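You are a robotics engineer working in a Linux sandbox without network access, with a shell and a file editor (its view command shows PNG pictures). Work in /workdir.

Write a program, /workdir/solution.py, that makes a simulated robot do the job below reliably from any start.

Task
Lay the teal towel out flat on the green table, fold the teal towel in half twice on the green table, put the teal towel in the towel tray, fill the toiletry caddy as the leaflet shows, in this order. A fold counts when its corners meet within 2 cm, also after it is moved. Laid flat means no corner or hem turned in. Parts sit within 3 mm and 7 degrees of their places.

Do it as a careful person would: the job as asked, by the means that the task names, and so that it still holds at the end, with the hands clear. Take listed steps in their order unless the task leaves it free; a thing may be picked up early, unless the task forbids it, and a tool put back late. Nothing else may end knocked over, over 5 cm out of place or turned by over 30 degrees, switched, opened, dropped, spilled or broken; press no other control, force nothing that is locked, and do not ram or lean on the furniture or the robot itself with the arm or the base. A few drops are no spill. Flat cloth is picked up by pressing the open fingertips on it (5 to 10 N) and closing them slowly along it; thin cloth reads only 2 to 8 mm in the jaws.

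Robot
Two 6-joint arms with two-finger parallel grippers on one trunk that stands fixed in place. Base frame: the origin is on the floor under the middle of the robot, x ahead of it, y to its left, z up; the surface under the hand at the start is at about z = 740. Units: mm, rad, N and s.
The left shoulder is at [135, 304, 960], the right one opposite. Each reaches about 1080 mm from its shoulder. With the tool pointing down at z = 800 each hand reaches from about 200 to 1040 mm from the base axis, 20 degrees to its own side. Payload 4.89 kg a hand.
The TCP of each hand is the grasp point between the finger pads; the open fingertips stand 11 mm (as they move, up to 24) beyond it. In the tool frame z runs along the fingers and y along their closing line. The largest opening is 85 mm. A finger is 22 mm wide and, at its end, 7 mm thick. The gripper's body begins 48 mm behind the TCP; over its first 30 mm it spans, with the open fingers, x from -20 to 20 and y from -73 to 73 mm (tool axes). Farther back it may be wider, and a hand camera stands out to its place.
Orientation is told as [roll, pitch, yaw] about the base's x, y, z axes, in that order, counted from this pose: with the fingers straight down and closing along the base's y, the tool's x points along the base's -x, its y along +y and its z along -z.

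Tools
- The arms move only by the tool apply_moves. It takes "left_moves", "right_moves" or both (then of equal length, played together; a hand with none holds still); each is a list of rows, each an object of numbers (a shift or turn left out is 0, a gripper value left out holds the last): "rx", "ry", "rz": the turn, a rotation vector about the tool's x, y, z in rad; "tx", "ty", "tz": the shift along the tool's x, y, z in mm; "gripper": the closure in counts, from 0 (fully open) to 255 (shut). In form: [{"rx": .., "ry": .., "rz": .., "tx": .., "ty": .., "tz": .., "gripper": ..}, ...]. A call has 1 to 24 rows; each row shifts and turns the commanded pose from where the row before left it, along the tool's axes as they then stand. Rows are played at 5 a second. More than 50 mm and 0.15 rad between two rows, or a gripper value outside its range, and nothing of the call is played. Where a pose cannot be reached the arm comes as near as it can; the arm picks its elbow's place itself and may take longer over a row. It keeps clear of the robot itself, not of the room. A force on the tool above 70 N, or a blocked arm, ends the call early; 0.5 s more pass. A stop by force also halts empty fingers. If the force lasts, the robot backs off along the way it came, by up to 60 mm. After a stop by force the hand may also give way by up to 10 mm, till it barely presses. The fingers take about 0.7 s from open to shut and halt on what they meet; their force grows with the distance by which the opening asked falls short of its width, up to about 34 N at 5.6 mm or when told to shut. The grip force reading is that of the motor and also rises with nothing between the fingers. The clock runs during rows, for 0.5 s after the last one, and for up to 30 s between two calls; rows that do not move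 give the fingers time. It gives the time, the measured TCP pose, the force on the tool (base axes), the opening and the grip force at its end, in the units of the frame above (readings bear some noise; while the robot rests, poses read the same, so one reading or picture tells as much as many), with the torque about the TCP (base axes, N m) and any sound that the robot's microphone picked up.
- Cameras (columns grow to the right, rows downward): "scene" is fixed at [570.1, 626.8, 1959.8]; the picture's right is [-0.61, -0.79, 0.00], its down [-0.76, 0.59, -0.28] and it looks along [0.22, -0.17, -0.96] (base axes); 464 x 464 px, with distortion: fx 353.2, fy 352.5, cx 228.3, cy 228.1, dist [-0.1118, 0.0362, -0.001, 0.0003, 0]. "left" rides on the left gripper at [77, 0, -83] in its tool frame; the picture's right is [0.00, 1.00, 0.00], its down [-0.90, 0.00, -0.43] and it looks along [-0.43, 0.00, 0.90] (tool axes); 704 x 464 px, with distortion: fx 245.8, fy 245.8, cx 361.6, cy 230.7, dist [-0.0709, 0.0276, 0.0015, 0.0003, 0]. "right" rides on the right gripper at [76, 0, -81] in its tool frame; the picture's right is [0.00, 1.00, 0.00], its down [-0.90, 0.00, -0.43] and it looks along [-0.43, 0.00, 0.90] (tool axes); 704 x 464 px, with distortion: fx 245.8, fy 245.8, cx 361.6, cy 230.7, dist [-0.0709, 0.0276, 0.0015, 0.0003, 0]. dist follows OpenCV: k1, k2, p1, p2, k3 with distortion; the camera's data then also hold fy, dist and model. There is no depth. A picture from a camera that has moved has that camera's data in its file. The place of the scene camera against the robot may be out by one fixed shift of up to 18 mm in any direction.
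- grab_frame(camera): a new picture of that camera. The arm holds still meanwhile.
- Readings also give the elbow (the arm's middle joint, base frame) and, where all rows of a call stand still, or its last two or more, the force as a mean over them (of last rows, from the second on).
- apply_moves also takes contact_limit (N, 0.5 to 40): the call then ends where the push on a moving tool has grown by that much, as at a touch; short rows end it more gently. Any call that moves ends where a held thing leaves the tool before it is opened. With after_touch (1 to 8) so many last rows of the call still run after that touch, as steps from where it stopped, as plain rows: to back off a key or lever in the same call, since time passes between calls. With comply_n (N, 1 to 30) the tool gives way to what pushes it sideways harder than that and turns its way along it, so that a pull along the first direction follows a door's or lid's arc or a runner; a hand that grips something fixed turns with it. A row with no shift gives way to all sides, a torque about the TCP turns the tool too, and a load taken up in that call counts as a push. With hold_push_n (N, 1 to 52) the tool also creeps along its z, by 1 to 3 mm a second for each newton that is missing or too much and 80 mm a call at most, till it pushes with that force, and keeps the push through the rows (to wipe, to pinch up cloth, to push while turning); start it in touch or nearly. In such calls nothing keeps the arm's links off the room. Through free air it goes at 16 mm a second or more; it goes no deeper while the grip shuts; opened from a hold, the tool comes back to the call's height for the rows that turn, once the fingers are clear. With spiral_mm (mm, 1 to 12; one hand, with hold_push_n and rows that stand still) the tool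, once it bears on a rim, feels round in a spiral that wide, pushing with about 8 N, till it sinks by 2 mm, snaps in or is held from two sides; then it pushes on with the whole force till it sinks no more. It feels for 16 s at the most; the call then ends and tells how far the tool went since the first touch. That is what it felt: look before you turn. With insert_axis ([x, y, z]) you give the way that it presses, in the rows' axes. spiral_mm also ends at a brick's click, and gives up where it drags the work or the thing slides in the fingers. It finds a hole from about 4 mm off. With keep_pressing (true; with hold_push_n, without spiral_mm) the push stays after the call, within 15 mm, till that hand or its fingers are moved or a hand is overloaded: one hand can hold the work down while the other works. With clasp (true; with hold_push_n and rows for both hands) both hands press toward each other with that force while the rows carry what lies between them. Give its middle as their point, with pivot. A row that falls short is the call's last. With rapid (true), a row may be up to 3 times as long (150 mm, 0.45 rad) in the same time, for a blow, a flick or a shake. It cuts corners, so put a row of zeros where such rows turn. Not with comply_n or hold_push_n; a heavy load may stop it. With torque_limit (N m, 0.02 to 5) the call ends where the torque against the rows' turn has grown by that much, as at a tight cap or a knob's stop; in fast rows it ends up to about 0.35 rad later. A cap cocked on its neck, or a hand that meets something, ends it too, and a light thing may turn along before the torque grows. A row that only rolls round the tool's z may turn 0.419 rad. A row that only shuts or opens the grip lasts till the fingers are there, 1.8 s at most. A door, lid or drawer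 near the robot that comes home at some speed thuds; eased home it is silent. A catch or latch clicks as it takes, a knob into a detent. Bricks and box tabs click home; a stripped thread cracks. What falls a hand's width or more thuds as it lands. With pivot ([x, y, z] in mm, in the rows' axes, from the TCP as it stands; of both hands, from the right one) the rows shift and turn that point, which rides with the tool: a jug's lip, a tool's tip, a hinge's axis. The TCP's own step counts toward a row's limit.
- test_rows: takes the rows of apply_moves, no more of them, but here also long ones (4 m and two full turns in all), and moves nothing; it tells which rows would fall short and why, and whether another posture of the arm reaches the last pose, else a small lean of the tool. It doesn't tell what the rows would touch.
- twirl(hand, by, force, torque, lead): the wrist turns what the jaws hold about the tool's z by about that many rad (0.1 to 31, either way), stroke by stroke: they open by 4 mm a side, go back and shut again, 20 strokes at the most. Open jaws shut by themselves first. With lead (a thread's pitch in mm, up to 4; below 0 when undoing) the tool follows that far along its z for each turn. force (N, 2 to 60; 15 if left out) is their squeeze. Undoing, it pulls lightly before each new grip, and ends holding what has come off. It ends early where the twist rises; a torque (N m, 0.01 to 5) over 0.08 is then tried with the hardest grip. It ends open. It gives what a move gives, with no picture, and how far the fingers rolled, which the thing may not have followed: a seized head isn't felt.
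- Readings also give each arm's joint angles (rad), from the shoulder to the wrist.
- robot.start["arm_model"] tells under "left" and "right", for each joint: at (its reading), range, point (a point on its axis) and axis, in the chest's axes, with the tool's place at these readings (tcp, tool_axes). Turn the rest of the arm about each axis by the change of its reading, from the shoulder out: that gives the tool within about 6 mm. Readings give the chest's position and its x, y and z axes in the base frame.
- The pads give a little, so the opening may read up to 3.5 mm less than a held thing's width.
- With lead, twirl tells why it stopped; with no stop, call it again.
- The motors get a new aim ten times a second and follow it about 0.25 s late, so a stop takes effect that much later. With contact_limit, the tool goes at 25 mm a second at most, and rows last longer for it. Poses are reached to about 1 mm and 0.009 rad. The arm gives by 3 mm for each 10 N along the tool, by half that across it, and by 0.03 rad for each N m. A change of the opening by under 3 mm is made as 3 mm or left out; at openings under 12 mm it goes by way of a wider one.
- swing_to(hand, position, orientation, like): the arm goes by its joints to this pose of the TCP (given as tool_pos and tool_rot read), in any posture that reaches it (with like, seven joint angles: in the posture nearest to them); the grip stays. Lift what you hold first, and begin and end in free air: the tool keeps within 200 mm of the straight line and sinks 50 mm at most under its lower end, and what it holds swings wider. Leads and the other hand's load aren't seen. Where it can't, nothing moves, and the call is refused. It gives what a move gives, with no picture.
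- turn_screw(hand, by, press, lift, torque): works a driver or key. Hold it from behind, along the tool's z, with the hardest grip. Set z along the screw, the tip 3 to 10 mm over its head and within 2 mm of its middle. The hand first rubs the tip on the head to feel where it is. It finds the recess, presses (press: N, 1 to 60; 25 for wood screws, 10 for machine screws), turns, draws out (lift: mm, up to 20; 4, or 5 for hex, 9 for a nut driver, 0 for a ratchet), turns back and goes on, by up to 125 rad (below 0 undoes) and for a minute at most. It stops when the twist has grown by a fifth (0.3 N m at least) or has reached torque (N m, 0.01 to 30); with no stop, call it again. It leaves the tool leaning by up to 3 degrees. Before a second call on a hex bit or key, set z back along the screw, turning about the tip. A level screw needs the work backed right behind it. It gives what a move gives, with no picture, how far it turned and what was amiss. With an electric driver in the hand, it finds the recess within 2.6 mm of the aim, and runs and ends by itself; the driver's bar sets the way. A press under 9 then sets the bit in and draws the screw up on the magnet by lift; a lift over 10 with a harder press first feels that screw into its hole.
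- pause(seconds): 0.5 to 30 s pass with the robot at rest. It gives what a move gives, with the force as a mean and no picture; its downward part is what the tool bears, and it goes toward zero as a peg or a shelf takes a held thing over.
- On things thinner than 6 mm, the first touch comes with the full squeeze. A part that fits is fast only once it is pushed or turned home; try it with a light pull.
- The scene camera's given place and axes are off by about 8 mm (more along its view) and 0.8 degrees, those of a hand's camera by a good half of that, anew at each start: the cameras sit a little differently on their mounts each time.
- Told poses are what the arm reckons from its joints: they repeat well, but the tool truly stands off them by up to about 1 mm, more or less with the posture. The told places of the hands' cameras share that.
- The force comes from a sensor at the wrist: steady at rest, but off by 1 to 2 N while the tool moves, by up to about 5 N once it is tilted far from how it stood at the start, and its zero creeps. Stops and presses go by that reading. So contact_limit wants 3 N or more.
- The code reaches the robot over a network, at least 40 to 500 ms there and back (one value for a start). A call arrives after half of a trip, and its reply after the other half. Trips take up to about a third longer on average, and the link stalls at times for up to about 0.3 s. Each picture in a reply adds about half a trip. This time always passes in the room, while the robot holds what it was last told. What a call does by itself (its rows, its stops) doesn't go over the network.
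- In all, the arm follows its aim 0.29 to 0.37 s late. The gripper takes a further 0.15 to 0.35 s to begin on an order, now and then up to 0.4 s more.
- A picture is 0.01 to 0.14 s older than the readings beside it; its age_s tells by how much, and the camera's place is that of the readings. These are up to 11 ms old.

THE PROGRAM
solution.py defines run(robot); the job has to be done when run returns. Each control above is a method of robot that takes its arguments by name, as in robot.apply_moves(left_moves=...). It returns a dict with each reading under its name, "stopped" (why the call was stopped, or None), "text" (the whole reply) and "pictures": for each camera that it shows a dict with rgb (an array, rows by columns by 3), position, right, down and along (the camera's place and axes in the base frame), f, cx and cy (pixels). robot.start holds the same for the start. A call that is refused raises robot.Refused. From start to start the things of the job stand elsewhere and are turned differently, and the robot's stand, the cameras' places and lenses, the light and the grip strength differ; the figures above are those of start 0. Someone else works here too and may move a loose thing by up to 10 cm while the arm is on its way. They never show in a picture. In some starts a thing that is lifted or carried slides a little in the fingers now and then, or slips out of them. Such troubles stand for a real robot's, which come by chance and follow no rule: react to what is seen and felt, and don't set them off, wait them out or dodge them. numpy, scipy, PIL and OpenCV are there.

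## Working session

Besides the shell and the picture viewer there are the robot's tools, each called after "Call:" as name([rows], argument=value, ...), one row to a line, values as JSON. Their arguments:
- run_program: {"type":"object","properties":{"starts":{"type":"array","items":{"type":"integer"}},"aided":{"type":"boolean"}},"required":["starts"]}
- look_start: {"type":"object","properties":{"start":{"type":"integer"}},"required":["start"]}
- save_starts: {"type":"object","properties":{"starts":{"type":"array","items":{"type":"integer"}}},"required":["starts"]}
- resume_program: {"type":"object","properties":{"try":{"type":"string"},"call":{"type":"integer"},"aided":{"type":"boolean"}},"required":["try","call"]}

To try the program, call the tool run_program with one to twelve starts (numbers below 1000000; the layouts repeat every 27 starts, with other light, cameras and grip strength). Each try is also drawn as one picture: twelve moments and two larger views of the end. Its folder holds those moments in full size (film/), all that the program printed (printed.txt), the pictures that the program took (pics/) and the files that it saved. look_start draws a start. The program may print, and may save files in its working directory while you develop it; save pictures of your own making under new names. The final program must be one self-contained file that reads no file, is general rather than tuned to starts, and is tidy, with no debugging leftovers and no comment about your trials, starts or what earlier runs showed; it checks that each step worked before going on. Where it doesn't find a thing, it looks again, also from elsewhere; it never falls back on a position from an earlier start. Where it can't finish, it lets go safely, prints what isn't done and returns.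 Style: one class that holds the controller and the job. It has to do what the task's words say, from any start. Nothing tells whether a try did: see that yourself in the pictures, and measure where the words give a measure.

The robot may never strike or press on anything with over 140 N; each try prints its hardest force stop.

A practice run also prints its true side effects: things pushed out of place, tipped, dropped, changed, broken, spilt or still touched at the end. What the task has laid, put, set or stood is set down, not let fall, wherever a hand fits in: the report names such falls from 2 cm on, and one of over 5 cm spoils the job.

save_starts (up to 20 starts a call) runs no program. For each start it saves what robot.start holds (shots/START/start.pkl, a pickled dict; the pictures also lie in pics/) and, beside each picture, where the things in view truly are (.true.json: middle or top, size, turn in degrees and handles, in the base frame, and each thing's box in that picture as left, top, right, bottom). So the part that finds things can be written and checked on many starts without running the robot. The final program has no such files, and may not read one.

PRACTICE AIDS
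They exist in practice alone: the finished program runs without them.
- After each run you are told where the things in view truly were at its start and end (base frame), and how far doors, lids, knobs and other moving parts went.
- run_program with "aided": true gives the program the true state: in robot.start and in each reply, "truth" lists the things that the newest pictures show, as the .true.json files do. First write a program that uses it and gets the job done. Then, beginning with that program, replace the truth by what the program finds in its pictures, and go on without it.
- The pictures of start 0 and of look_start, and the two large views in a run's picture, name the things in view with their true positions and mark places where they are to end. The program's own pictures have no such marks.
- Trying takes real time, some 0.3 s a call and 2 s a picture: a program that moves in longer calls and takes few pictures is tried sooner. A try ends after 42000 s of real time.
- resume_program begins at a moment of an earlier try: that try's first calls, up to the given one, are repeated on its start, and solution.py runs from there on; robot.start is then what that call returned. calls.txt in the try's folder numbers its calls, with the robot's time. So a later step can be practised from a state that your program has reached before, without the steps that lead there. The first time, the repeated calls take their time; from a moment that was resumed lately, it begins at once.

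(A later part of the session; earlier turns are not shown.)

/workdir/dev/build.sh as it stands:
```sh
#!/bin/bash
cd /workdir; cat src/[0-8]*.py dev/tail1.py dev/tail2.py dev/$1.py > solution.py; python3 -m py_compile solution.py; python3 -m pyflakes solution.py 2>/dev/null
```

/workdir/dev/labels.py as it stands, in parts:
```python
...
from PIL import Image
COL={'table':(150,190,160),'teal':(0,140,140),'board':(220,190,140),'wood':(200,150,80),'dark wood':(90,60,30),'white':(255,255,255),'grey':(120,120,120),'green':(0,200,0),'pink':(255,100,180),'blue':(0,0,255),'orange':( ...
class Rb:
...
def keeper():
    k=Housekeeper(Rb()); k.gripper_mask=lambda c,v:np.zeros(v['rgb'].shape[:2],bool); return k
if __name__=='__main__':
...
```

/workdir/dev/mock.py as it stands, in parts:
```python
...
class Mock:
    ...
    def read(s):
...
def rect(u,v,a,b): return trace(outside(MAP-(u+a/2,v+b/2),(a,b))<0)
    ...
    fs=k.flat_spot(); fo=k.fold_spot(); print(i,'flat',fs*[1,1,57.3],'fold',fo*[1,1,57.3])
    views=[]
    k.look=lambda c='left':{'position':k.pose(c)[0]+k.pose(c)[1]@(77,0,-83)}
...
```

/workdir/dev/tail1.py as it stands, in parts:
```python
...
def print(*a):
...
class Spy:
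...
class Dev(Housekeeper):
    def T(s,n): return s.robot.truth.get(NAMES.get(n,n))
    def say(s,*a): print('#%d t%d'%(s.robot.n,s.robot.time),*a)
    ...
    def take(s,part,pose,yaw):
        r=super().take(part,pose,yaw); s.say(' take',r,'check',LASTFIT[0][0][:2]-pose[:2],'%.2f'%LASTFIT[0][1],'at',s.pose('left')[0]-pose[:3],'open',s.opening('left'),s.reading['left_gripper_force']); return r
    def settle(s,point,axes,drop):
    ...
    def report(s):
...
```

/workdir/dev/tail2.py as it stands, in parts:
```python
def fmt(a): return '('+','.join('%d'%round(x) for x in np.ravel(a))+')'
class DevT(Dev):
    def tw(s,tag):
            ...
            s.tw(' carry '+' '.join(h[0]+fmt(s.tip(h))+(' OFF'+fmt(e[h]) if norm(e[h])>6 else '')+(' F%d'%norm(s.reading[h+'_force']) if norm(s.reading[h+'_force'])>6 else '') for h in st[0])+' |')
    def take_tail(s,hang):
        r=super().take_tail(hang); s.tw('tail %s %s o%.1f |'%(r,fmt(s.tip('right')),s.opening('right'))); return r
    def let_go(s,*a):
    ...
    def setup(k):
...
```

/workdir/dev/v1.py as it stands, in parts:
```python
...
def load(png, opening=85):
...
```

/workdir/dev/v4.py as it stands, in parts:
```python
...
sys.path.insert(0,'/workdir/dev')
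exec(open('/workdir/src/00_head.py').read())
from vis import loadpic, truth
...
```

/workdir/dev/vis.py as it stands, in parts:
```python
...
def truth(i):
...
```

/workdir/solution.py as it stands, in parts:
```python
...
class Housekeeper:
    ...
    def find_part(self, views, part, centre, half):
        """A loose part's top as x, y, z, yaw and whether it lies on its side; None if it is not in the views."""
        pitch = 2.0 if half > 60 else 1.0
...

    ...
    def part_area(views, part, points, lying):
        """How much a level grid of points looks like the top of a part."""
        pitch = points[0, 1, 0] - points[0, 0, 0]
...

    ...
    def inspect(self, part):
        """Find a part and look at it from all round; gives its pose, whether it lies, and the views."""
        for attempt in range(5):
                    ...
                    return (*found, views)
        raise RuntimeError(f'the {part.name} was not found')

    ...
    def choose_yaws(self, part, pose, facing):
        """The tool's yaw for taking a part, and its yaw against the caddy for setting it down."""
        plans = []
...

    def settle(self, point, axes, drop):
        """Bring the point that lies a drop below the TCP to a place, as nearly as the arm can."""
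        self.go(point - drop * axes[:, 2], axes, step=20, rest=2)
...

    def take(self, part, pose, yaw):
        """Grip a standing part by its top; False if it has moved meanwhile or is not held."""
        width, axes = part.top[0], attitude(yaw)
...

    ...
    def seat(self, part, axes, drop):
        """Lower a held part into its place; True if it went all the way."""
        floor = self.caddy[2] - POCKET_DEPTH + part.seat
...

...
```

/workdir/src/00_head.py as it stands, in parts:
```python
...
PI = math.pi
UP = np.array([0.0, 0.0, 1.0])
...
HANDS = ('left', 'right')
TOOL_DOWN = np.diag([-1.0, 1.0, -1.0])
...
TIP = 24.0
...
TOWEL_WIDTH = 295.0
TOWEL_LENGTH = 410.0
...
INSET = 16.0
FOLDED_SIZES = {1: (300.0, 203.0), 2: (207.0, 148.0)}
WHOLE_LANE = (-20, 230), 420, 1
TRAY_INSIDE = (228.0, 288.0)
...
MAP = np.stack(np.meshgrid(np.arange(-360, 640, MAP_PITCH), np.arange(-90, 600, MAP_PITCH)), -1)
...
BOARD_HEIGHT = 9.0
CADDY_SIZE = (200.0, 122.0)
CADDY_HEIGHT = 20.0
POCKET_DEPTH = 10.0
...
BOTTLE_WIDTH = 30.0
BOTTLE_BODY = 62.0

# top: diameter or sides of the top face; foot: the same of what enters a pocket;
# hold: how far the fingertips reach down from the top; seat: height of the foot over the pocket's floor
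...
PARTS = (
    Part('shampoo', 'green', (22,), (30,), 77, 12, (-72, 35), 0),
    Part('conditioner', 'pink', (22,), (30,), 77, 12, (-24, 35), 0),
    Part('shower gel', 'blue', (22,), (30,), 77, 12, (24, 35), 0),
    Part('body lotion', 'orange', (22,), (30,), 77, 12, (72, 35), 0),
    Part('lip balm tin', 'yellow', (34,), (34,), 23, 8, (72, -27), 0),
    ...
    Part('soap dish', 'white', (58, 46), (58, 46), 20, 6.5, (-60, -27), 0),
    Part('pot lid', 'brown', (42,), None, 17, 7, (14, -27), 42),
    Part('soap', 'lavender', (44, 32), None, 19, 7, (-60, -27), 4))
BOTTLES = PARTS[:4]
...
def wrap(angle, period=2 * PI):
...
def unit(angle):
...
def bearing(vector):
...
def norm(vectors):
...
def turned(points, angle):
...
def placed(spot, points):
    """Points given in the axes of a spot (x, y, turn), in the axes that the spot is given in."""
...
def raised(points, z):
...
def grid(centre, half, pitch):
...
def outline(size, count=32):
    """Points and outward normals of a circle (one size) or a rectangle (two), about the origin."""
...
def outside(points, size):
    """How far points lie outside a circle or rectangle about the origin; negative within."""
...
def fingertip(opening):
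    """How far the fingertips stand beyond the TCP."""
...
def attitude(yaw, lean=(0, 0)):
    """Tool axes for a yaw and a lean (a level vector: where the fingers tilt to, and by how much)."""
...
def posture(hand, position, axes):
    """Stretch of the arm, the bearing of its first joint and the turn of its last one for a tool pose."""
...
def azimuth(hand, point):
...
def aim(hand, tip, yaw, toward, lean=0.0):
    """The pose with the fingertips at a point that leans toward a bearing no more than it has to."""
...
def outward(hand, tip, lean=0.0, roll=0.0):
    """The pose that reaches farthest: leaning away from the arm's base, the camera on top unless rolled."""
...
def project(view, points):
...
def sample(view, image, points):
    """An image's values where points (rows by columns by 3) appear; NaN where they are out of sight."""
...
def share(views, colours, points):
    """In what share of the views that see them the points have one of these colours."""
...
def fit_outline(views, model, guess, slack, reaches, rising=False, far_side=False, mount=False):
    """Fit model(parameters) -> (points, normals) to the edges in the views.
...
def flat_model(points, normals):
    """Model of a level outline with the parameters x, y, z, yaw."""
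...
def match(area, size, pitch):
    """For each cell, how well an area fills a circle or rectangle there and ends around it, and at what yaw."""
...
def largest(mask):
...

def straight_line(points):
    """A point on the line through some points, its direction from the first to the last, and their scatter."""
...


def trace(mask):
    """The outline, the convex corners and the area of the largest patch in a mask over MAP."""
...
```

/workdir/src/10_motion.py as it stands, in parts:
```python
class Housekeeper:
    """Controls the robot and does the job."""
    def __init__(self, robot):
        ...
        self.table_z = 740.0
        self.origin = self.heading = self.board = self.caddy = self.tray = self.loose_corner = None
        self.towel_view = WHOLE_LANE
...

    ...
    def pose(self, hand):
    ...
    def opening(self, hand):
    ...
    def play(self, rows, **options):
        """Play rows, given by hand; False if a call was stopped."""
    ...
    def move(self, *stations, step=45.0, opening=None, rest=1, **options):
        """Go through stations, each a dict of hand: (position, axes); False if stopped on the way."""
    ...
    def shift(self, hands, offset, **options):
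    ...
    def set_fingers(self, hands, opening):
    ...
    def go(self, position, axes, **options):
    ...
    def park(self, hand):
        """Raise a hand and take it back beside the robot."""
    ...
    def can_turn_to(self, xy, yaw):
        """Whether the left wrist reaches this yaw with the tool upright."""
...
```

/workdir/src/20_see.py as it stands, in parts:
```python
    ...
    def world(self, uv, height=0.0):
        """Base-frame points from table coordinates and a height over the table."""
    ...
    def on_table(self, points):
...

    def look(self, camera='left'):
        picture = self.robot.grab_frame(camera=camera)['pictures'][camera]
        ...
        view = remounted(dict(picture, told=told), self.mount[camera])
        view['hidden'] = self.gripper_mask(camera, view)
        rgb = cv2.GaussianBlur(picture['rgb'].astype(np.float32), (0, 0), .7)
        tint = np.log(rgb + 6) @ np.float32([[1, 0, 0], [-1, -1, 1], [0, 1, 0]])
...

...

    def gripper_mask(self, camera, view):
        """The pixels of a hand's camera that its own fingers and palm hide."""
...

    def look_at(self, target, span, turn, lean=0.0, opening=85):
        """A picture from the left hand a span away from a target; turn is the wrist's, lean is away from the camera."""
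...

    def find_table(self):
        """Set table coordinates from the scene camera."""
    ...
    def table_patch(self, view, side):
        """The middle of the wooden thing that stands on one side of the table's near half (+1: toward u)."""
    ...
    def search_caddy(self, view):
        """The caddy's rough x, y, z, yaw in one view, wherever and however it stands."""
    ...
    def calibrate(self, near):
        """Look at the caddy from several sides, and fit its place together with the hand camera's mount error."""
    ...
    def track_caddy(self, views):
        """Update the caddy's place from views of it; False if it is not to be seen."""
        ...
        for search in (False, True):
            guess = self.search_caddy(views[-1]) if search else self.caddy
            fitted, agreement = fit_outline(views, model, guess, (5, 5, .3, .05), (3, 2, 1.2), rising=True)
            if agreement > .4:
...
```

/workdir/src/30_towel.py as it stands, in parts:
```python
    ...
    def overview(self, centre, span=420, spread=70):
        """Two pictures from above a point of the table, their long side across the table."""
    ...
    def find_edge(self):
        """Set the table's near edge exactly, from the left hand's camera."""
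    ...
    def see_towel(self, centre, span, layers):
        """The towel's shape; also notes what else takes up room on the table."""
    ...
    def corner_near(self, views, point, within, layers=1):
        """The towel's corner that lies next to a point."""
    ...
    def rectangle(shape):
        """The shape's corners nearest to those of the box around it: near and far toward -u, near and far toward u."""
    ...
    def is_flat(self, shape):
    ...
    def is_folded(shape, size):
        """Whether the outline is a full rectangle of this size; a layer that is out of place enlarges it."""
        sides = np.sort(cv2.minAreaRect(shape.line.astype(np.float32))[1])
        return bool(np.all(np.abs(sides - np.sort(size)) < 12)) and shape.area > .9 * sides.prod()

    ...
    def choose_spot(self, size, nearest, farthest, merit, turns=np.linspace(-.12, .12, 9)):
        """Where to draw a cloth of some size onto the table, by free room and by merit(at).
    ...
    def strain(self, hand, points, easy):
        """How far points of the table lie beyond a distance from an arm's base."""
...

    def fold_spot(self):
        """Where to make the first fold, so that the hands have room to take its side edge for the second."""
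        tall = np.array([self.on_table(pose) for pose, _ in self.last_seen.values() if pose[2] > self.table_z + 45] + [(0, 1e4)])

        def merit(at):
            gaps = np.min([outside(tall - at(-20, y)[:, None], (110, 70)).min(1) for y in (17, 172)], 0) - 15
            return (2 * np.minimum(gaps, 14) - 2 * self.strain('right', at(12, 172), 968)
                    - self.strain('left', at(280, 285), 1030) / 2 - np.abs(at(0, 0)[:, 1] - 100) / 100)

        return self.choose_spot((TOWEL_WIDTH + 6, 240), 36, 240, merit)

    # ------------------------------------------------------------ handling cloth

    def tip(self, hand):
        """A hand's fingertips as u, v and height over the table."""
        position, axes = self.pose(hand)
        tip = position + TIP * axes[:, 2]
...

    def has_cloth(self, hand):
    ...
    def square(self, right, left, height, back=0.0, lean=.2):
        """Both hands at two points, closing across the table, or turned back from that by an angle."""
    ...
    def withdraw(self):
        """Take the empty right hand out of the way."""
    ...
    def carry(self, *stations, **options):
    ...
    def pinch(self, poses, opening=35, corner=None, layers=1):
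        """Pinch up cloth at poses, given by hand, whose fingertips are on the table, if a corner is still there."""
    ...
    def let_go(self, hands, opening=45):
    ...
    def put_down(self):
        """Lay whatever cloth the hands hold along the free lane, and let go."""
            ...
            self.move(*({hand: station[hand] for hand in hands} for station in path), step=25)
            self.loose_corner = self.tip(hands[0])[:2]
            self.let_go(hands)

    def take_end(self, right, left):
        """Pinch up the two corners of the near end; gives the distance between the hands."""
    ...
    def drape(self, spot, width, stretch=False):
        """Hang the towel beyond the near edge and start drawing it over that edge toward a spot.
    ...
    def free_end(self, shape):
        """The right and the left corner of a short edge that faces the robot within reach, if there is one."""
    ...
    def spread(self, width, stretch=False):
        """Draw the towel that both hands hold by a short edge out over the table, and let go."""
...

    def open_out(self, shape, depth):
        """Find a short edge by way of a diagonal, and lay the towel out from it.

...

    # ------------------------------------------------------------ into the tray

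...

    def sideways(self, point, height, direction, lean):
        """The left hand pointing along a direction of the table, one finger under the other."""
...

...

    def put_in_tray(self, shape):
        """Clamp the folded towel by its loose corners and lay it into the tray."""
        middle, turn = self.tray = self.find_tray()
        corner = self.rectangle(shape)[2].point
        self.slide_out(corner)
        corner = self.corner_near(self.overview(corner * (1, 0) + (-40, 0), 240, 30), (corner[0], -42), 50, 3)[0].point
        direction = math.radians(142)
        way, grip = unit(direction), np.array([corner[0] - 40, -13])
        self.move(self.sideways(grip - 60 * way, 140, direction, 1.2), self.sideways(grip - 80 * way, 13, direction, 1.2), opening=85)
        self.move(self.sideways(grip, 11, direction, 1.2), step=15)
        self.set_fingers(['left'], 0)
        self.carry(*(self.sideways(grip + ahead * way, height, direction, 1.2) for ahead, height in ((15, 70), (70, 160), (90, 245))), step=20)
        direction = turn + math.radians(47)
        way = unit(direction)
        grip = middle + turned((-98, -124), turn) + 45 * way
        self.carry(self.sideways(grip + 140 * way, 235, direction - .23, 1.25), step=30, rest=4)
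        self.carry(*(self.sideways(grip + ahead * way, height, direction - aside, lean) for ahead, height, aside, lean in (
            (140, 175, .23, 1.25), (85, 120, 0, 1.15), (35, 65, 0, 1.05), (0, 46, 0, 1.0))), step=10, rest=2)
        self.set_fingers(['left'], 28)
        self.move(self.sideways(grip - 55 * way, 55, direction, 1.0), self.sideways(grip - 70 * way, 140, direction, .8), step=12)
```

View /tmp/m.png

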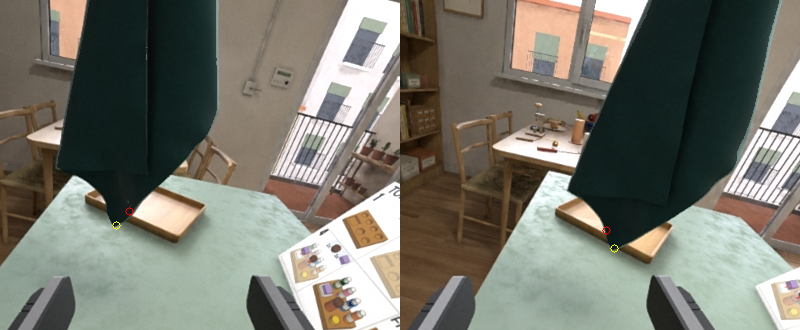

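```bash
cd /workdir; cat > /tmp/t.py <<'E'
import sys; sys.path.insert(0,'/workdir/dev')
from labels import *
from vis import truth
for s in (0,2,1):
    k=keeper(); k.heading=PI/4; k.origin=np.array(truth(s)['green table']['top'][:2])-421*unit(-PI/4)
    def P(pt,h,d,lean):
        d=math.radians(d); A=attitude(k.heading-d+1.5*PI,lean*unit(k.heading-d)); p=k.world(pt,h)-TIP*A[:,2]; st,_,w=posture('left',p,A); return '%d/%.2f'%(st,w)
    print(s,'clamp',[P((-165,-14),11,d,1.2) for d in(10,20,38)])
    for pt in((0,60),(80,60),(40,150)):
        print('   rel',pt,[(d,l,P(pt,30,d,l)) for d in(90,108,128) for l in(0,.5,1.0)])
    for hand,hang in(('right',(-115,200)),('left',(-115,200))):
        out=[]
        for a in ((.1,.2,.3) if hand=='right' else (-.5,-.8,-1.1)):
            t=azimuth(hand,k.world(hang))+a; ah=raised(unit(t),0); sd=np.cross(UP,ah)
            out.append((a,['%d/%.2f'%posture(hand,*aim(hand,p,t+PI,t,l))[::2] for p,l in((k.world(hang,260)-230*ah+60*sd,1.45),(k.world(hang,260)-230*ah-60*sd,1.45),(k.world(hang,160)+30*ah,1.25),(k.world(hang,380)+30*ah,1.25))]))
        print('  ',hand,out)
E
python3 /tmp/t.py | tr -d "'"
```

```text
0 clamp [289/-1.46, 269/-1.59, 248/-1.88]
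   rel (0, 60) [(90, 0, 551/-2.79), (90, 0.5, 489/-2.97), (90, 1.0, 460/3.11), (108, 0, 551/-3.10), (108, 0.5, 530/2.96), (108, 1.0, 539/2.60), (128, 0, 551/2.83), (128, 0.5, 579/2.60), (128, 1.0, 632/2.23)]
   rel (80, 60) [(90, 0, 621/-2.83), (90, 0.5, 565/-2.99), (90, 1.0, 540/3.11), (108, 0, 621/3.14), (108, 0.5, 607/2.94), (108, 1.0, 619/2.60), (128, 0, 621/2.79), (128, 0.5, 655/2.58), (128, 1.0, 711/2.22)]
   rel (40, 150) [(90, 0, 635/-2.69), (90, 0.5, 564/-2.83), (90, 1.0, 529/-2.90), (108, 0, 635/-3.01), (108, 0.5, 603/3.09), (108, 1.0, 597/2.82), (128, 0, 635/2.93), (128, 0.5, 651/2.72), (128, 1.0, 691/2.36)]
   right [(0.1, [518/-3.10, 540/-3.07, 783/-3.05, 794/-3.05]), (0.2, [520/-3.07, 563/-3.04, 786/-3.00, 797/-3.00]), (0.3, [531/-3.04, 592/-3.01, 791/-2.95, 802/-2.95])]
   left [(-0.5, [327/0.75, 240/0.55, 410/2.68, 435/2.68]), (-0.8, [509/0.35, 400/0.27, 429/2.17, 469/2.17]), (-1.1, [661/0.22, 552/0.18, 485/1.27, 554/1.27])]
2 clamp [406/-1.09, 382/-1.27, 341/-1.50]
   rel (0, 60) [(90, 0, 608/-2.46), (90, 0.5, 513/-2.56), (90, 1.0, 470/-2.51), (108, 0, 608/-2.77), (108, 0.5, 545/-2.93), (108, 1.0, 515/-3.08), (128, 0, 608/-3.12), (128, 0.5, 590/2.96), (128, 1.0, 601/2.62)]
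   rel (80, 60) [(90, 0, 662/-2.52), (90, 0.5, 575/-2.62), (90, 1.0, 534/-2.58), (108, 0, 662/-2.84), (108, 0.5, 609/-2.99), (108, 1.0, 585/3.13), (128, 0, 662/3.10), (128, 0.5, 655/2.90), (128, 1.0, 673/2.57)]
   rel (40, 150) [(90, 0, 704/-2.40), (90, 0.5, 607/-2.47), (90, 1.0, 565/-2.37), (108, 0, 704/-2.72), (108, 0.5, 637/-2.84), (108, 1.0, 604/-2.89), (128, 0, 704/-3.07), (128, 0.5, 681/3.04), (128, 1.0, 681/2.77)]
   right [(0.1, [414/-3.09, 438/-3.06, 681/-3.04, 694/-3.04]), (0.2, [416/-3.06, 463/-3.02, 684/-2.99, 697/-2.99]), (0.3, [427/-3.02, 494/-2.98, 689/-2.94, 702/-2.94])]
   left [(-0.5, [372/2.31, 269/2.47, 525/2.75, 544/2.75]), (-0.8, [556/0.67, 449/0.56, 549/2.36, 575/2.36]), (-1.1, [735/0.30, 624/0.25, 585/1.54, 635/1.54])]
1 clamp [364/-1.14, 340/-1.31, 301/-1.54]
   rel (0, 60) [(90, 0, 569/-2.52), (90, 0.5, 478/-2.64), (90, 1.0, 435/-2.65), (108, 0, 569/-2.83), (108, 0.5, 512/-3.01), (108, 1.0, 488/3.06), (128, 0, 569/3.10), (128, 0.5, 559/2.88), (128, 1.0, 578/2.52)]
   rel (80, 60) [(90, 0, 627/-2.58), (90, 0.5, 543/-2.70), (90, 1.0, 504/-2.71), (108, 0, 627/-2.89), (108, 0.5, 579/-3.07), (108, 1.0, 561/3.00), (128, 0, 627/3.04), (128, 0.5, 627/2.83), (128, 1.0, 653/2.48)]
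   rel (40, 150) [(90, 0, 664/-2.45), (90, 0.5, 570/-2.54), (90, 1.0, 528/-2.46), (108, 0, 664/-2.76), (108, 0.5, 602/-2.90), (108, 1.0, 572/-3.01), (128, 0, 664/-3.11), (128, 0.5, 647/2.98), (128, 1.0, 655/2.67)]
   right [(0.1, [410/-3.09, 434/-3.05, 677/-3.04, 690/-3.04]), (0.2, [411/-3.06, 458/-3.02, 680/-2.99, 693/-2.99]), (0.3, [423/-3.02, 489/-2.97, 685/-2.94, 698/-2.94])]
   left [(-0.5, [317/1.75, 200/1.81, 478/2.73, 499/2.73]), (-0.8, [539/0.51, 431/0.41, 500/2.29, 531/2.29]), (-1.1, [704/0.27, 594/0.22, 543/1.44, 599/1.44])]
```

```bash
cd /workdir; cat > dev/r3.py <<'E'
def run(robot):
    k=DevT(Spy(robot)); k.find_table(); t=k.T('green table'); k.heading=PI/4; k.origin=np.array(t['top'][:2])-421*unit(-PI/4)
    def P(pt,h,d,lean,m):
        d=math.radians(d); A=attitude(k.heading-d+.5*PI+m*PI,lean*unit(k.heading-d)); return k.world(pt,h)-TIP*A[:,2],A
    for m,d in((0,75),(0,60),(0,45),(1,20)):
        out=[]
        g=np.array([-178,-16.]); w=unit(math.radians(d))
        for pt,h,l in((g-45*w,200,.6),(g-45*w,120,1.2),(g-45*w,13,1.2),(g,11,1.2),(g,150,1.0),(g,200,.3)):
            p,A=P(pt,h,d,l,m); t0=k.robot.time; ok=k.go(p,A,rest=2); q,B=k.pose('left')
            out.append('%d:%d/%.2f/%.0fs%s'%(posture('left',p,A)[0],norm(p-q),norm(Rotation.from_matrix(A.T@B).as_rotvec()),k.robot.time-t0,'' if ok else 'STOP'))
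        print('RESULT',m,d,*out)
E
dev/build.sh r3
```

```text
(no output)
```

Call:
run_program(starts=[0], aided=true)

```text
start 0: the program ran to its end; ended at 46 s after 27 calls; force stops 0; side effects: none; picture: runs/028_start0/film.png
truly, at the start (base frame, mm): teal towel middle [816.0, 455.0, 764.0], its own corners [[929.0, 456.0, 743.0], [792.0, 402.0, 742.0], [774.0, 332.0, 749.0], [836.0, 606.0, 746.0]], 26% lying open; green table top [958.0, 315.0, 740.0], turned -135.0 degrees; towel tray inside top [1087.0, 709.0, 746.0], turned -140.0 degrees; toiletry caddy middle [656.0, 150.0, 759.0], turned -135.0 degrees; shampoo bottle middle [634.0, 284.0, 787.0], turned -135.0 degrees; conditioner bottle middle [497.0, 162.0, 787.0], turned -158.0 degrees; shower gel bottle middle [578.0, 228.0, 787.0], turned -135.0 degrees; body lotion bottle middle [460.0, 209.0, 787.0], turned -175.0 degrees; soap dish middle [585.0, 333.0, 759.0], turned -135.0 degrees; lavender soap middle [535.0, 383.0, 758.0], turned -135.0 degrees; cotton bud pot middle [533.0, 260.0, 774.0], turned -112.0 degrees; pot lid middle [456.0, 320.0, 757.0], turned -138.0 degrees; lip balm tin middle [400.0, 268.0, 760.0], turned -82.0 degrees; toiletries board middle [580.0, 226.0, 744.0], turned -135.0 degrees
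truly, at the end (base frame, mm): teal towel middle [816.0, 455.0, 764.0], its own corners [[929.0, 456.0, 743.0], [792.0, 402.0, 742.0], [774.0, 332.0, 749.0], [836.0, 606.0, 746.0]], 26% lying open; green table top [958.0, 315.0, 740.0], turned -135.0 degrees; towel tray inside top [1087.0, 709.0, 746.0], turned -140.0 degrees; toiletry caddy middle [656.0, 150.0, 759.0], turned -135.0 degrees; shampoo bottle middle [634.0, 284.0, 787.0], turned -135.0 degrees; conditioner bottle middle [497.0, 162.0, 787.0], turned -158.0 degrees; shower gel bottle middle [578.0, 228.0, 787.0], turned -135.0 degrees; body lotion bottle middle [460.0, 209.0, 787.0], turned -175.0 degrees; soap dish middle [585.0, 333.0, 759.0], turned -135.0 degrees; lavender soap middle [535.0, 383.0, 758.0], turned -135.0 degrees; cotton bud pot middle [533.0, 260.0, 774.0], turned -112.0 degrees; pot lid middle [456.0, 320.0, 757.0], turned -138.0 degrees; lip balm tin middle [400.0, 268.0, 760.0], turned -82.0 degrees; toiletries board middle [580.0, 226.0, 744.0], turned -135.0 degrees
RESULT 0 75 288:0/0.00/3s 195:0/0.01/2s 199:0/0.01/2s 214:0/0.01/2s 213:0/0.00/2s 365:0/0.01/2s
RESULT 0 60 246:0/0.00/2s 95:44/0.29/1s 146:150/0.30/1s 213:157/0.30/1s 160:0/0.00/1s 351:0/0.01/2s
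RESULT 0 45 219:0/0.00/2s 88:64/0.43/1s 184:169/0.42/1s 233:176/0.42/1s 142:49/0.22/1s 342:0/0.00/2s
RESULT 1 20 222:0/0.00/5s 151:58/0.39/1s 234:164/0.39/1s 262:171/0.39/1s 169:0/0.00/2s 343:0/0.01/2s
```

```bash
cd /workdir; cp -r src src_027; python3 - <<'E'
import re
p='src/30_towel.py'; s=open(p).read()
def between(s,a,b,new):
    i=s.index(a); j=s.index(b,i) if b else len(s); return s[:i]+new+s[j:]

s=between(s,"    def fold_spot(self):","    # ------------------------------------------------------------ handling cloth",'''    def fold_spot(self):
        """Where to make the first fold, so that the right hand has room to take its side edge for the second."""
        tall = np.array([self.on_table(pose) for pose, _ in self.last_seen.values() if pose[2] > self.table_z + 45] + [(0, 1e4)])

        def merit(at):
            grip = at(12, 172) - at(0, 0) * (0, 1) - (0, OVERHANG)
            gap = outside(tall - grip[:, None] + (32, 0), (110, 70)).min(1) - 15
            return 2 * np.minimum(gap, 14) - 2 * self.strain('right', grip, 972) - at(0, 0)[:, 1] / 6

        return self.choose_spot((TOWEL_WIDTH + 6, 240), 14, 15, merit)

    def lane_edge(self):
        """The least u at which cloth can be laid on the near part of the table."""
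        return self.choose_spot((210, 215), 30, 31, lambda at: -at(0, 0)[:, 0] / 5, [0])[0]

''')

s=s.replace("            self.loose_corner = self.tip(hands[0])[:2]\n","")

s=between(s,"    def open_out(self, shape, depth):","    # ------------------------------------------------------------ into the tray",'''    def first_grip(self, shape, depth):
        """Where to pinch up a crumpled towel: at its best corner, else far out on its rim."""
        centre, options = shape.line.mean(0), []
        for corner in shape.corners:
            lengthwise = corner.inward @ unit(self.heading - azimuth('left', self.world(corner.point)))
            options.append((corner.flaw, *corner.point + (depth + 14 * lengthwise ** 2) * corner.inward))
        options += [(100 - norm(point - centre) / 10, *point + 2 * depth * unit(bearing(centre - point))) for point in shape.line[::15]]
        for _, *point in sorted(options):
            if self.room(point) > 22 and point[1] > 20 and not self.strain('left', point, 1060):
                return point
        return centre

    def open_out(self, shape, depth):
        """Get hold of a diagonal, from it of a long edge, from that of a short edge, and lay the towel out.

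        The lowest point of a hanging towel is a corner. Below two corners that are held apart, the other two
        hang free; laid on the table they can be pinched up cleanly.
        """
        self.pinch({'left': outward('left', self.world(self.first_grip(shape, depth)))})
        u = self.lane_edge()
        hang = np.array([u + 135.0, 200])
        hang[0] -= self.strain('right', hang, 1040)
        self.carry(*({'left': outward('left', self.world(*station))} for station in (
            (self.tip('left')[:2], 110), ((shape.line.mean(0) + hang) / 2, 380), (hang, 520), (hang, 640))), step=30)
        end = np.array([u + 25, 360, -.45])
        width = self.take_diagonal(hang, end)
        self.lay_flaps(end, width, ((250, 290), (200, 230), (70, 115), (0, 65)))
        self.let_go(['right'])
        self.move({'right': outward('right', self.world(end[:2] + (-30, -240), 150), .45)}, opening=85, rest=2)
        corner, _ = self.corner_near([self.look('right')], end[:2] + (14, -235), 80)
        self.pinch({'right': outward('right', self.world(corner.point + 28 * corner.inward))})
        width = norm(self.tip('left') - self.tip('right')) - 10
        end = np.array([u + 42, 300, 0])
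        self.carry(self.apart(end, width, 165, 130), self.apart(end, width, 240, 380), step=25, rest=6)
        self.lay_flaps(end, width, ((240, 295), (190, 245), (80, 165), (0, 125)))
        self.let_go(['left'])
        self.take_flap(end[:2] + (-20, -200))

    def apart(self, end, width, back, height):
        """Both hands a width apart, some way back from a spot that the right hand is to end at."""
        return {hand: outward(hand, self.world(placed(end, (offset, -back)), height), lean)
                for hand, offset, lean in (('right', 0, .8), ('left', width, 0))}

    def lay_flaps(self, end, width, path):
        self.carry(*(self.apart(end, width, *station) for station in path), step=25)

    def take_diagonal(self, hang, end):
        """Take the lowest corner by turns till the hands hold opposite ones; gives the distance between them."""
        for holder, taker, side in (('left', 'right', 190), ('right', 'left', -190)) * 2:
            self.take_tail(taker, self.tip(holder)[:2])
            width = norm(self.tip('left') - self.tip('right')) - 8
            self.carry(self.apart(end, width, 250, 380), step=25, rest=6)
            if width > 425:
                return width
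            self.carry({taker: outward(taker, self.world(hang, 640)),
                        holder: outward(holder, self.world(hang + (side, 0), 610))}, step=25)
            self.set_fingers([holder], 60)
            self.move({holder: outward(holder, self.world(hang + (1.3 * side, -100), 560), .8)})
        raise RuntimeError('no two opposite corners were caught')

    def take_tail(self, hand, hang):
        """Clamp the lowest corner of the towel that hangs from the other hand over a point of the table."""
        toward = azimuth(hand, self.world(hang)) - .9 * (hand == 'left')
        ahead = raised(unit(toward), 0)
        aside = np.cross(UP, ahead)

        def level(tip, lean, roll=0.0):
            return {hand: outward(hand, tip, lean, roll) if hand == 'right' else aim(hand, tip, toward + PI, toward, lean)}

        sideways, heights = np.meshgrid(np.arange(-170, 171, 1.5), np.arange(40, 470, 1.5))
        curtain = self.world(hang) + heights[..., None] * UP + sideways[..., None] * aside
        for _ in range(3):
            rays = []
            for side in (-60, 60):
                self.move(level(self.world(hang, 260) - 230 * ahead + side * aside, 1.45, .2), opening=85, rest=5)
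                view = self.look(hand)
                rays.append([(view['position'], tip) for tip in lowest_tips(sample(view, view['tint'], curtain)[..., 0] < -.125, curtain)])
            crossings = [crossing(*pair) for pair in itertools.product(*rays)]
            if not crossings:
                raise RuntimeError('the hanging towel was not found')
            tail = min(crossings, key=lambda found: found[0][2] + 5 * found[1] + .5 * norm(self.on_table(found[0]) - hang))[0]
            self.move(level(tail - 80 * ahead + 32 * UP, 1.25), level(tail + 16 * ahead + 16 * UP, 1.25), step=25)
            self.set_fingers([hand], 0)
            if self.has_cloth(hand):
                return
        raise RuntimeError("the towel's lowest corner was not caught")

    def take_flap(self, expected):
        """With the left hand, take the corner that shares a short edge with the right hand's; then spread the towel."""
        corner, _ = self.corner_near(self.overview(expected + (40, -20), 300, 40), expected, 80)
        turn = bearing(corner.inward) - PI / 4
        right, left = self.tip('right')[:2], corner.point + turned((10, INSET), turn)
        self.pinch({'left': self.square(right, left, 0, PI / 2 - turn)['left']})
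        width = min(norm(self.tip('left') - self.tip('right')), 225)

        def held(offset, height, back):
            return {'right': outward('right', self.world(right + offset, height), .5),
                    'left': self.square(right, right + offset + width * unit(-back), height, back)['left']}

        self.carry({'left': self.square(right, left, 90, PI / 2 - turn)['left'], 'right': self.pose('right')},
                   held((20, -10), 200, .42 * PI), held((25, -60), 380, .2 * PI), held((20, -180), 460, 0), step=30, rest=0)
        self.spread(width, stretch=True)

    # ------------------------------------------------------------ folding

    def lower_edge(self, expected, layers):
        """The corner toward u of the edge that lies on the table, and that edge's turn, as a spot."""
        corner, shape = self.corner_near([self.look()], expected[:2], 60, layers)
        offsets = turned(shape.line - corner.point, -expected[2])
        edge = shape.line[(offsets[:, 0] < -10) & (offsets[:, 0] > -200) & (np.abs(offsets[:, 1]) < 20)]
        return np.r_[corner.point, (bearing(straight_line(edge[edge[:, 0].argsort()])[1]) + expected[2]) / 2]

    def fold_across(self, end):
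        """First fold: take the near corners, draw the towel over the table's edge and bring them back onto its far end."""
        spot = self.fold_spot()
        width = self.take_end(*end)
        held = self.drape(spot, width)
        self.carry(held(285, 200), held(250, 175), held(215, 165), step=25, rest=2)
        spot = self.lower_edge(np.r_[placed(spot, (TOWEL_WIDTH, 0)), spot[2] + .02], 1)
        self.carry(*(self.square(*placed(spot, [(-15 - width, y), (-15, y)]), height, -spot[2])
                     for y, height in ((211, 159), (137, 149), (81, 106), (48, 64), (29, 24))), step=20, rest=2)
        self.let_go(HANDS)
        return placed(spot, (-TOWEL_WIDTH / 2, TOWEL_LENGTH / 4))

    def slide(self, point, offset):
        """Press lightly on the folded towel and slide it over the table."""
        def pressing(height):
            return aim('left', self.world(point, height), self.heading + PI / 2, 0)

        self.go(*pressing(90), opening=70, rest=0)
        self.go(*pressing(30), step=25)
        self.go(*pressing(-12), step=4, contact_limit=3.5, rest=0)
        self.shift(['left'], self.world(offset) - self.world((0, 0)), step=12, hold_push_n=3, rest=2)
        self.shift(['left'], 90 * UP, step=25, rest=0)

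    def sideways(self, point, height, degrees, lean):
        """The left hand pointing along a direction of the table, one finger under the other."""
        toward = self.heading - math.radians(degrees)
        axes = attitude(toward + PI / 2, lean * unit(toward))
        return {'left': (self.world(point, height) - TIP * axes[:, 2], axes)}

    def take_side(self, shape):
        """Take the side edge of the once folded towel; gives how far the left grip is from the hem.

        A pinch would shift the loose corners against each other, so they are slid over the table's edge and clamped.
        """
        near, far, other, _ = (corner.point for corner in self.rectangle(shape))
        length = norm(far - near)
        self.slide((near + other) / 2 + (0, 65), (0, -OVERHANG - near[1]))
        far, shape = self.corner_near(self.overview(near * (1, 0) + (50, 70), 270, 30), (far[0], length - OVERHANG), 30, 2)
        side = shape.line[(np.abs(shape.line[:, 0] - far.point[0]) < 40) & (np.abs(shape.line[:, 1] - 20) < 15)].mean(0)
        spot = np.r_[far.point, bearing(far.point - side) - PI / 2]
        back = (far.point[1] + 4) / math.cos(spot[2]) + 22 * math.tan(spot[2])
        if not 12 < length - back < 36:
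            raise RuntimeError('the towel did not slide as far as it should')
        grip = placed(spot, (22, -back))
        self.move(self.sideways(grip - (0, 45), 150, 85, .9), self.sideways(grip - (4, 45), 13, 85, 1.2), opening=85, rest=0)
        self.move(self.sideways(grip, 10, 85, 1.2), step=15)
        self.set_fingers(['left'], 0)
        self.pinch({'right': outward('right', self.world(placed(spot, (12, -33)), 6), .22, PI / 2 - .1)}, 40)
        if min(map(self.opening, HANDS)) < 5:
            raise RuntimeError('the fingers caught only one layer')
        return length - back

    def fold_along(self, shape):
        """Second fold: take the side edge, turn the towel in the air, draw it over the table's edge and fold it."""
        u = self.lane_edge() + 36
        inset = self.take_side(shape)
        right = self.tip('right')[:2]
        width = norm(self.tip('left')[:2] - right) - 3

        def held(at, height, back=0.0, degrees=140, lean=.7, nearer=0):
            left = at + turned((width, -nearer), -back)
            return {'right': self.square(at, left, height, back, .3)['right'], **self.sideways(left, height, degrees, lean)}

        clear = right[0] + 75 - self.strain('right', right + (75, 0), 1045)
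        self.carry(held(right + (30, 0), 70, PI / 2, 88, 1.15), step=20, rest=0)
        self.carry(held((clear, right[1]), 200, .45 * PI, 97, 1.0), held((clear, right[1] - 40), 305, .3 * PI, 120, .9),
                   held((u, -35), 295, 0, 150, .9), step=30, rest=4)
        self.carry(*(held((u, v), height) for v, height in ((-35, 220), (45, 210), (115, 190), (255, 115), (197, 108))), step=22, rest=2)
        spot = self.lower_edge(np.array([u + width + inset, 33, 0]), 2)
        self.carry(*(held(placed(spot, (-inset - width, y)), height, -spot[2], degrees, lean, nearer) for y, height, degrees, lean, nearer in (
            (110, 104, 148, .75, 3), (72, 79, 155, .8, 7), (50, 53, 162, .85, 10), (38, 32, 165, .85, 12))), step=20, rest=2)
        self.set_fingers(['left'], 30)
        self.shift(['left'], -60 * self.pose('left')[1][:, 2] - 12 * UP, step=15, rest=0)
        self.let_go(HANDS)
        return placed(spot, (-TOWEL_LENGTH / 4, TOWEL_WIDTH / 4))

''')

s=between(s,"    def sideways(self, point, height, direction, lean):",None,'''    def put_in_tray(self, shape):
        """Slide the folded towel's loose corners over the table's edge, clamp them and lay the towel into the tray."""
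        middle, turn = self.tray = self.find_tray()
        corner = self.rectangle(shape)[2].point
        self.slide(corner + (-95, 65), (0, -42 - corner[1]))
        corner = self.corner_near(self.overview(corner * (1, 0) + (-40, 0), 240, 30), (corner[0], -42), 50, 3)[0].point
        way, grip = unit(math.radians(142)), np.array([corner[0] - 40, -13])
        self.move(self.sideways(grip - 60 * way, 140, 142, 1.2), self.sideways(grip - 80 * way, 13, 142, 1.2), opening=85)
        self.move(self.sideways(grip, 11, 142, 1.2), step=15)
        self.set_fingers(['left'], 0)
        self.carry(*(self.sideways(grip + ahead * way, height, 142, 1.2) for ahead, height in ((15, 70), (70, 160), (90, 245))), step=20)
        degrees = math.degrees(turn) + 47
        way = unit(math.radians(degrees))
        grip = middle + turned((-82, -110), turn) + 45 * way
        self.carry(self.sideways(grip + 140 * way, 235, degrees - 13, 1.25), step=30, rest=4)
        self.carry(*(self.sideways(grip + ahead * way, height, degrees - aside, lean) for ahead, height, aside, lean in (
            (140, 175, 13, 1.25), (85, 120, 0, 1.15), (35, 65, 0, 1.05), (0, 46, 0, 1.0))), step=10, rest=2)
        self.set_fingers(['left'], 28)
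        self.move(self.sideways(grip - 55 * way, 55, degrees, 1.0), self.sideways(grip - 70 * way, 140, degrees, .8), step=12)
''')
s=s.replace('''        """Whether the outline is a full rectangle of this size; a layer that is out of place enlarges it."""
        sides = np.sort(cv2.minAreaRect(shape.line.astype(np.float32))[1])
        return bool(np.all(np.abs(sides - np.sort(size)) < 12)) and shape.area > .9 * sides.prod()''','''        """Whether the outline is a full rectangle of this size; a layer that is out of place enlarges it."""
        sides = np.sort(cv2.minAreaRect(shape.line.astype(np.float32))[1])
        return bool(np.all(np.abs(sides - np.sort(size)) < 14)) and shape.area > .88 * sides.prod()''')
open(p,'w').write(s)

p='src/00_head.py'; s=open(p).read()
s=s.replace("FOLDED_SIZES = {1: (300.0, 203.0), 2: (207.0, 148.0)}","OVERHANG = 27.0\nFOLDED_SIZES = {1: (300.0, 205.0), 2: (208.0, 153.0)}")
s=s.replace("(14, -27), 42),","(14, -27), 43),").replace("None, 19, 7, (-60, -27), 4))","None, 15.5, 4.5, (-60, -27), 12.5))")
s=s.replace("BOTTLE_BODY = 62.0\n","BOTTLE_BODY = 62.0\nLABEL_HALF_ANGLE = 1.34\n")
s=s.replace('''def straight_line(points):''','''def lowest_tips(mask, points):
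    """The downward tips of the largest patch in a mask over an upright grid of points, its rows rising."""
    mask = largest(ndimage.binary_opening(mask))
    rows = ndimage.gaussian_filter1d(np.where(mask.any(0), mask.argmax(0), len(mask)).astype(float), .7)
    tips = np.flatnonzero((rows == ndimage.minimum_filter1d(rows, 21)) & (rows < rows.min() + 50) & mask.any(0))
    return [points[mask[:, column].argmax(), column] for column in tips]


def crossing(one, other):
    """Where two rays, each given by its start and a point near its target, pass each other, and by how much they miss."""
    (a, along_a), (b, along_b) = ((start, through - start) for start, through in (one, other))
    spans = np.linalg.lstsq(np.c_[along_a, -along_b], b - a, rcond=None)[0].clip(.7, 1.3)
    a, b = a + spans[0] * along_a, b + spans[1] * along_b
    return (a + b) / 2, norm(a - b)


def straight_line(points):''')
open(p,'w').write(s)

p='src/10_motion.py'; s=open(p).read()
s=s.replace("self.tray = self.loose_corner = None","self.tray = None")
open(p,'w').write(s)

p='src/20_see.py'; s=open(p).read()
s=s.replace("def look(self, camera='left'):","def look(self, camera='left', load=None):").replace("self.gripper_mask(camera, view)\n","self.gripper_mask(camera, view, load)\n")
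s=between(s,"    def gripper_mask(self","    def look_at(",'''    def gripper_mask(self, camera, view, load):
        """The pixels of a hand's camera that its own fingers and palm hide, and a part that it holds."""
        mask = np.zeros(view['rgb'].shape[:2], np.uint8)
        if camera in HANDS:
            position, axes = self.pose(camera)
            margin = 2 if self.mount[camera].any() else 8
            inner, tip = self.opening(camera) / 2, fingertip(self.opening(camera))
            finger = np.array([(inner - margin, tip + margin), (inner + 10 + margin, tip + margin),
                               (inner - margin, tip - 45), (inner + 40 + margin, tip - 46), (85, -62), (25, -62)])
            bodies = [[(x, y, z) for y, z in profile for x in (-12 - margin, 14 + margin)]
                      for profile in (finger, finger * (-1, 1), [(-45, -46), (45, -46), (-45, -62), (45, -62)])]
            if load:
                rim = outline([norm(load.foot or load.top) + 6])[0]
                bodies.append(np.vstack([raised(rim, tip - load.hold + depth) for depth in (-4, load.height + 4)]))
            for body in bodies:
                pixels = project(view, position + body @ axes.T)
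                cv2.fillConvexPoly(mask, cv2.convexHull(pixels[pixels[:, 0] > -5e3].astype(np.int32)), 1)
        return mask > 0

''')
s=s.replace('''            guess = self.search_caddy(views[-1]) if search else self.caddy
            fitted, agreement = fit_outline(views, model, guess, (5, 5, .3, .05), (3, 2, 1.2), rising=True)''','''            guess = self.search_caddy(views[-1]) if search else self.caddy.copy()
            guess[2] = self.table_z + BOARD_HEIGHT + CADDY_HEIGHT
            fitted, agreement = fit_outline(views, model, guess, (5, 5, .1, .05), (3, 2, 1.2), rising=True)''')
open(p,'w').write(s)
E
cat > src/35_job.py <<'E'

    # ------------------------------------------------------------ the towel's part of the job

    def lies_in_tray(self, shape):
        middle, turn = self.tray
        return outside(turned(shape.line - middle, -turn), TRAY_INSIDE).max() < 6

    def do_towel(self, rounds=24):
        """Look at the towel and take the step that its state calls for, till it lies folded in the tray."""
        folds, lays, mishaps = 0, 0, 0
        for _ in range(rounds):
            shape = self.see_towel(*self.towel_view)
            self.towel_view = WHOLE_LANE
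            if folds and not self.is_folded(shape, FOLDED_SIZES[folds]):
                shape = self.see_towel(shape.line.mean(0), 420, 2 * folds)
                if not self.is_folded(shape, FOLDED_SIZES[folds]):
                    folds = 0
                    continue
            if folds == 2 and self.tray and self.lies_in_tray(shape):
                return
            end = self.free_end(shape)
            try:
                if folds == 2 and self.room(shape.line).min() > 0:
                    self.put_in_tray(shape)
                    self.towel_view = self.tray[0], 300, 5
                elif folds == 1:
                    self.towel_view, folds = (self.fold_along(shape), 260, 4), 2
                elif end and self.is_flat(shape):
                    self.towel_view, folds, lays = (self.fold_across(end), 330, 2), 1, 0
                elif end and lays < 3:
                    lays += 1
                    self.spread(self.take_end(*end))
                else:
                    folds, lays = 0, 0
                    self.open_out(shape, INSET + 6 * (mishaps % 3))
            except RuntimeError as mishap:
                print(mishap)
                mishaps += 1
                self.put_down()
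        raise RuntimeError('the towel does not lie folded in its tray')
E
cat > src/40_caddy.py <<'E'

    # ------------------------------------------------------------ finding toiletries

    def find_part(self, views, part, centre, half, in_caddy=False):
        """A loose part's top as x, y, z, yaw and whether it lies on its side; None if it is not in the views."""
        pitch = 2.0 if half > 60 else 1.0
        cells = grid(centre, half, pitch)
        free = (self.on_table(cells)[..., 1] > 0) & (self.on_table(cells)[..., 1] < 520)
        for other in self.seated:
            free &= norm(cells - self.place_of(other)) > other.top[0] / 2 + 8
        over_caddy = outside(turned(cells - self.caddy[:2], -self.caddy[3]), CADDY_SIZE) < 0
        bases = [(self.table_z + BOARD_HEIGHT, ~over_caddy), (self.table_z, ~over_caddy)]
        bases += [(self.caddy[2], over_caddy), (self.caddy[2] - POCKET_DEPTH, over_caddy)] * in_caddy
        shapes = [(part.height, part.top, False)] + [(BOTTLE_WIDTH / 2, (BOTTLE_BODY, BOTTLE_WIDTH), True)] * (part in BOTTLES)
        best = .15, None
        for (base, region), (height, size, lying) in itertools.product(bases, shapes):
            score, yaws = match(self.part_area(views, part, raised(cells, base + height), lying), size, pitch)
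            score *= free & region
            for _ in range(2):
                cell = np.unravel_index(score.argmax(), score.shape)
                if score[cell] < best[0]:
                    break
                guess = np.r_[cells[cell], base + height, yaws[cell]]
                fitted, agreement = fit_outline(views, flat_model(*outline(size)), guess, (4, 4, .15, .1), (pitch + .7, 1.5, 1),
                                                far_side=not lying)
                merit = score[cell] * agreement / (1 + ((fitted[2] - guess[2]) / 4) ** 2)
                if agreement > .4 and merit > best[0]:
                    best = merit, (np.r_[fitted[:2], guess[2], fitted[3]], lying)
                score[norm(cells - cells[cell]) < 25] = 0
        return best[1]

    @staticmethod
    def part_area(views, part, points, lying):
        """How much a level grid of points looks like the top of a part."""
        pitch = points[0, 1, 0] - points[0, 0, 0]
        if part in BOTTLES and not lying:
            shoulder = cv2.GaussianBlur(share(views, [part.colour], points - 20 * UP), (0, 0), 10 / pitch)
            return share(views, ['white'], points) * np.minimum(5 * shoulder, 1)
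        area = share(views, [part.colour], points)
        if lying or part.colour == 'terracotta':
            area = cv2.morphologyEx(area, cv2.MORPH_CLOSE, cv2.getStructuringElement(cv2.MORPH_ELLIPSE, (int(36 / pitch) | 1,) * 2))
        return area

    def place_of(self, part):
        return self.caddy[:2] + turned(part.place, self.caddy[3])

    def survey(self, attempt=0):
        """Look over the board from three sides and note where the loose parts are; later attempts look wider."""
        self.rise()
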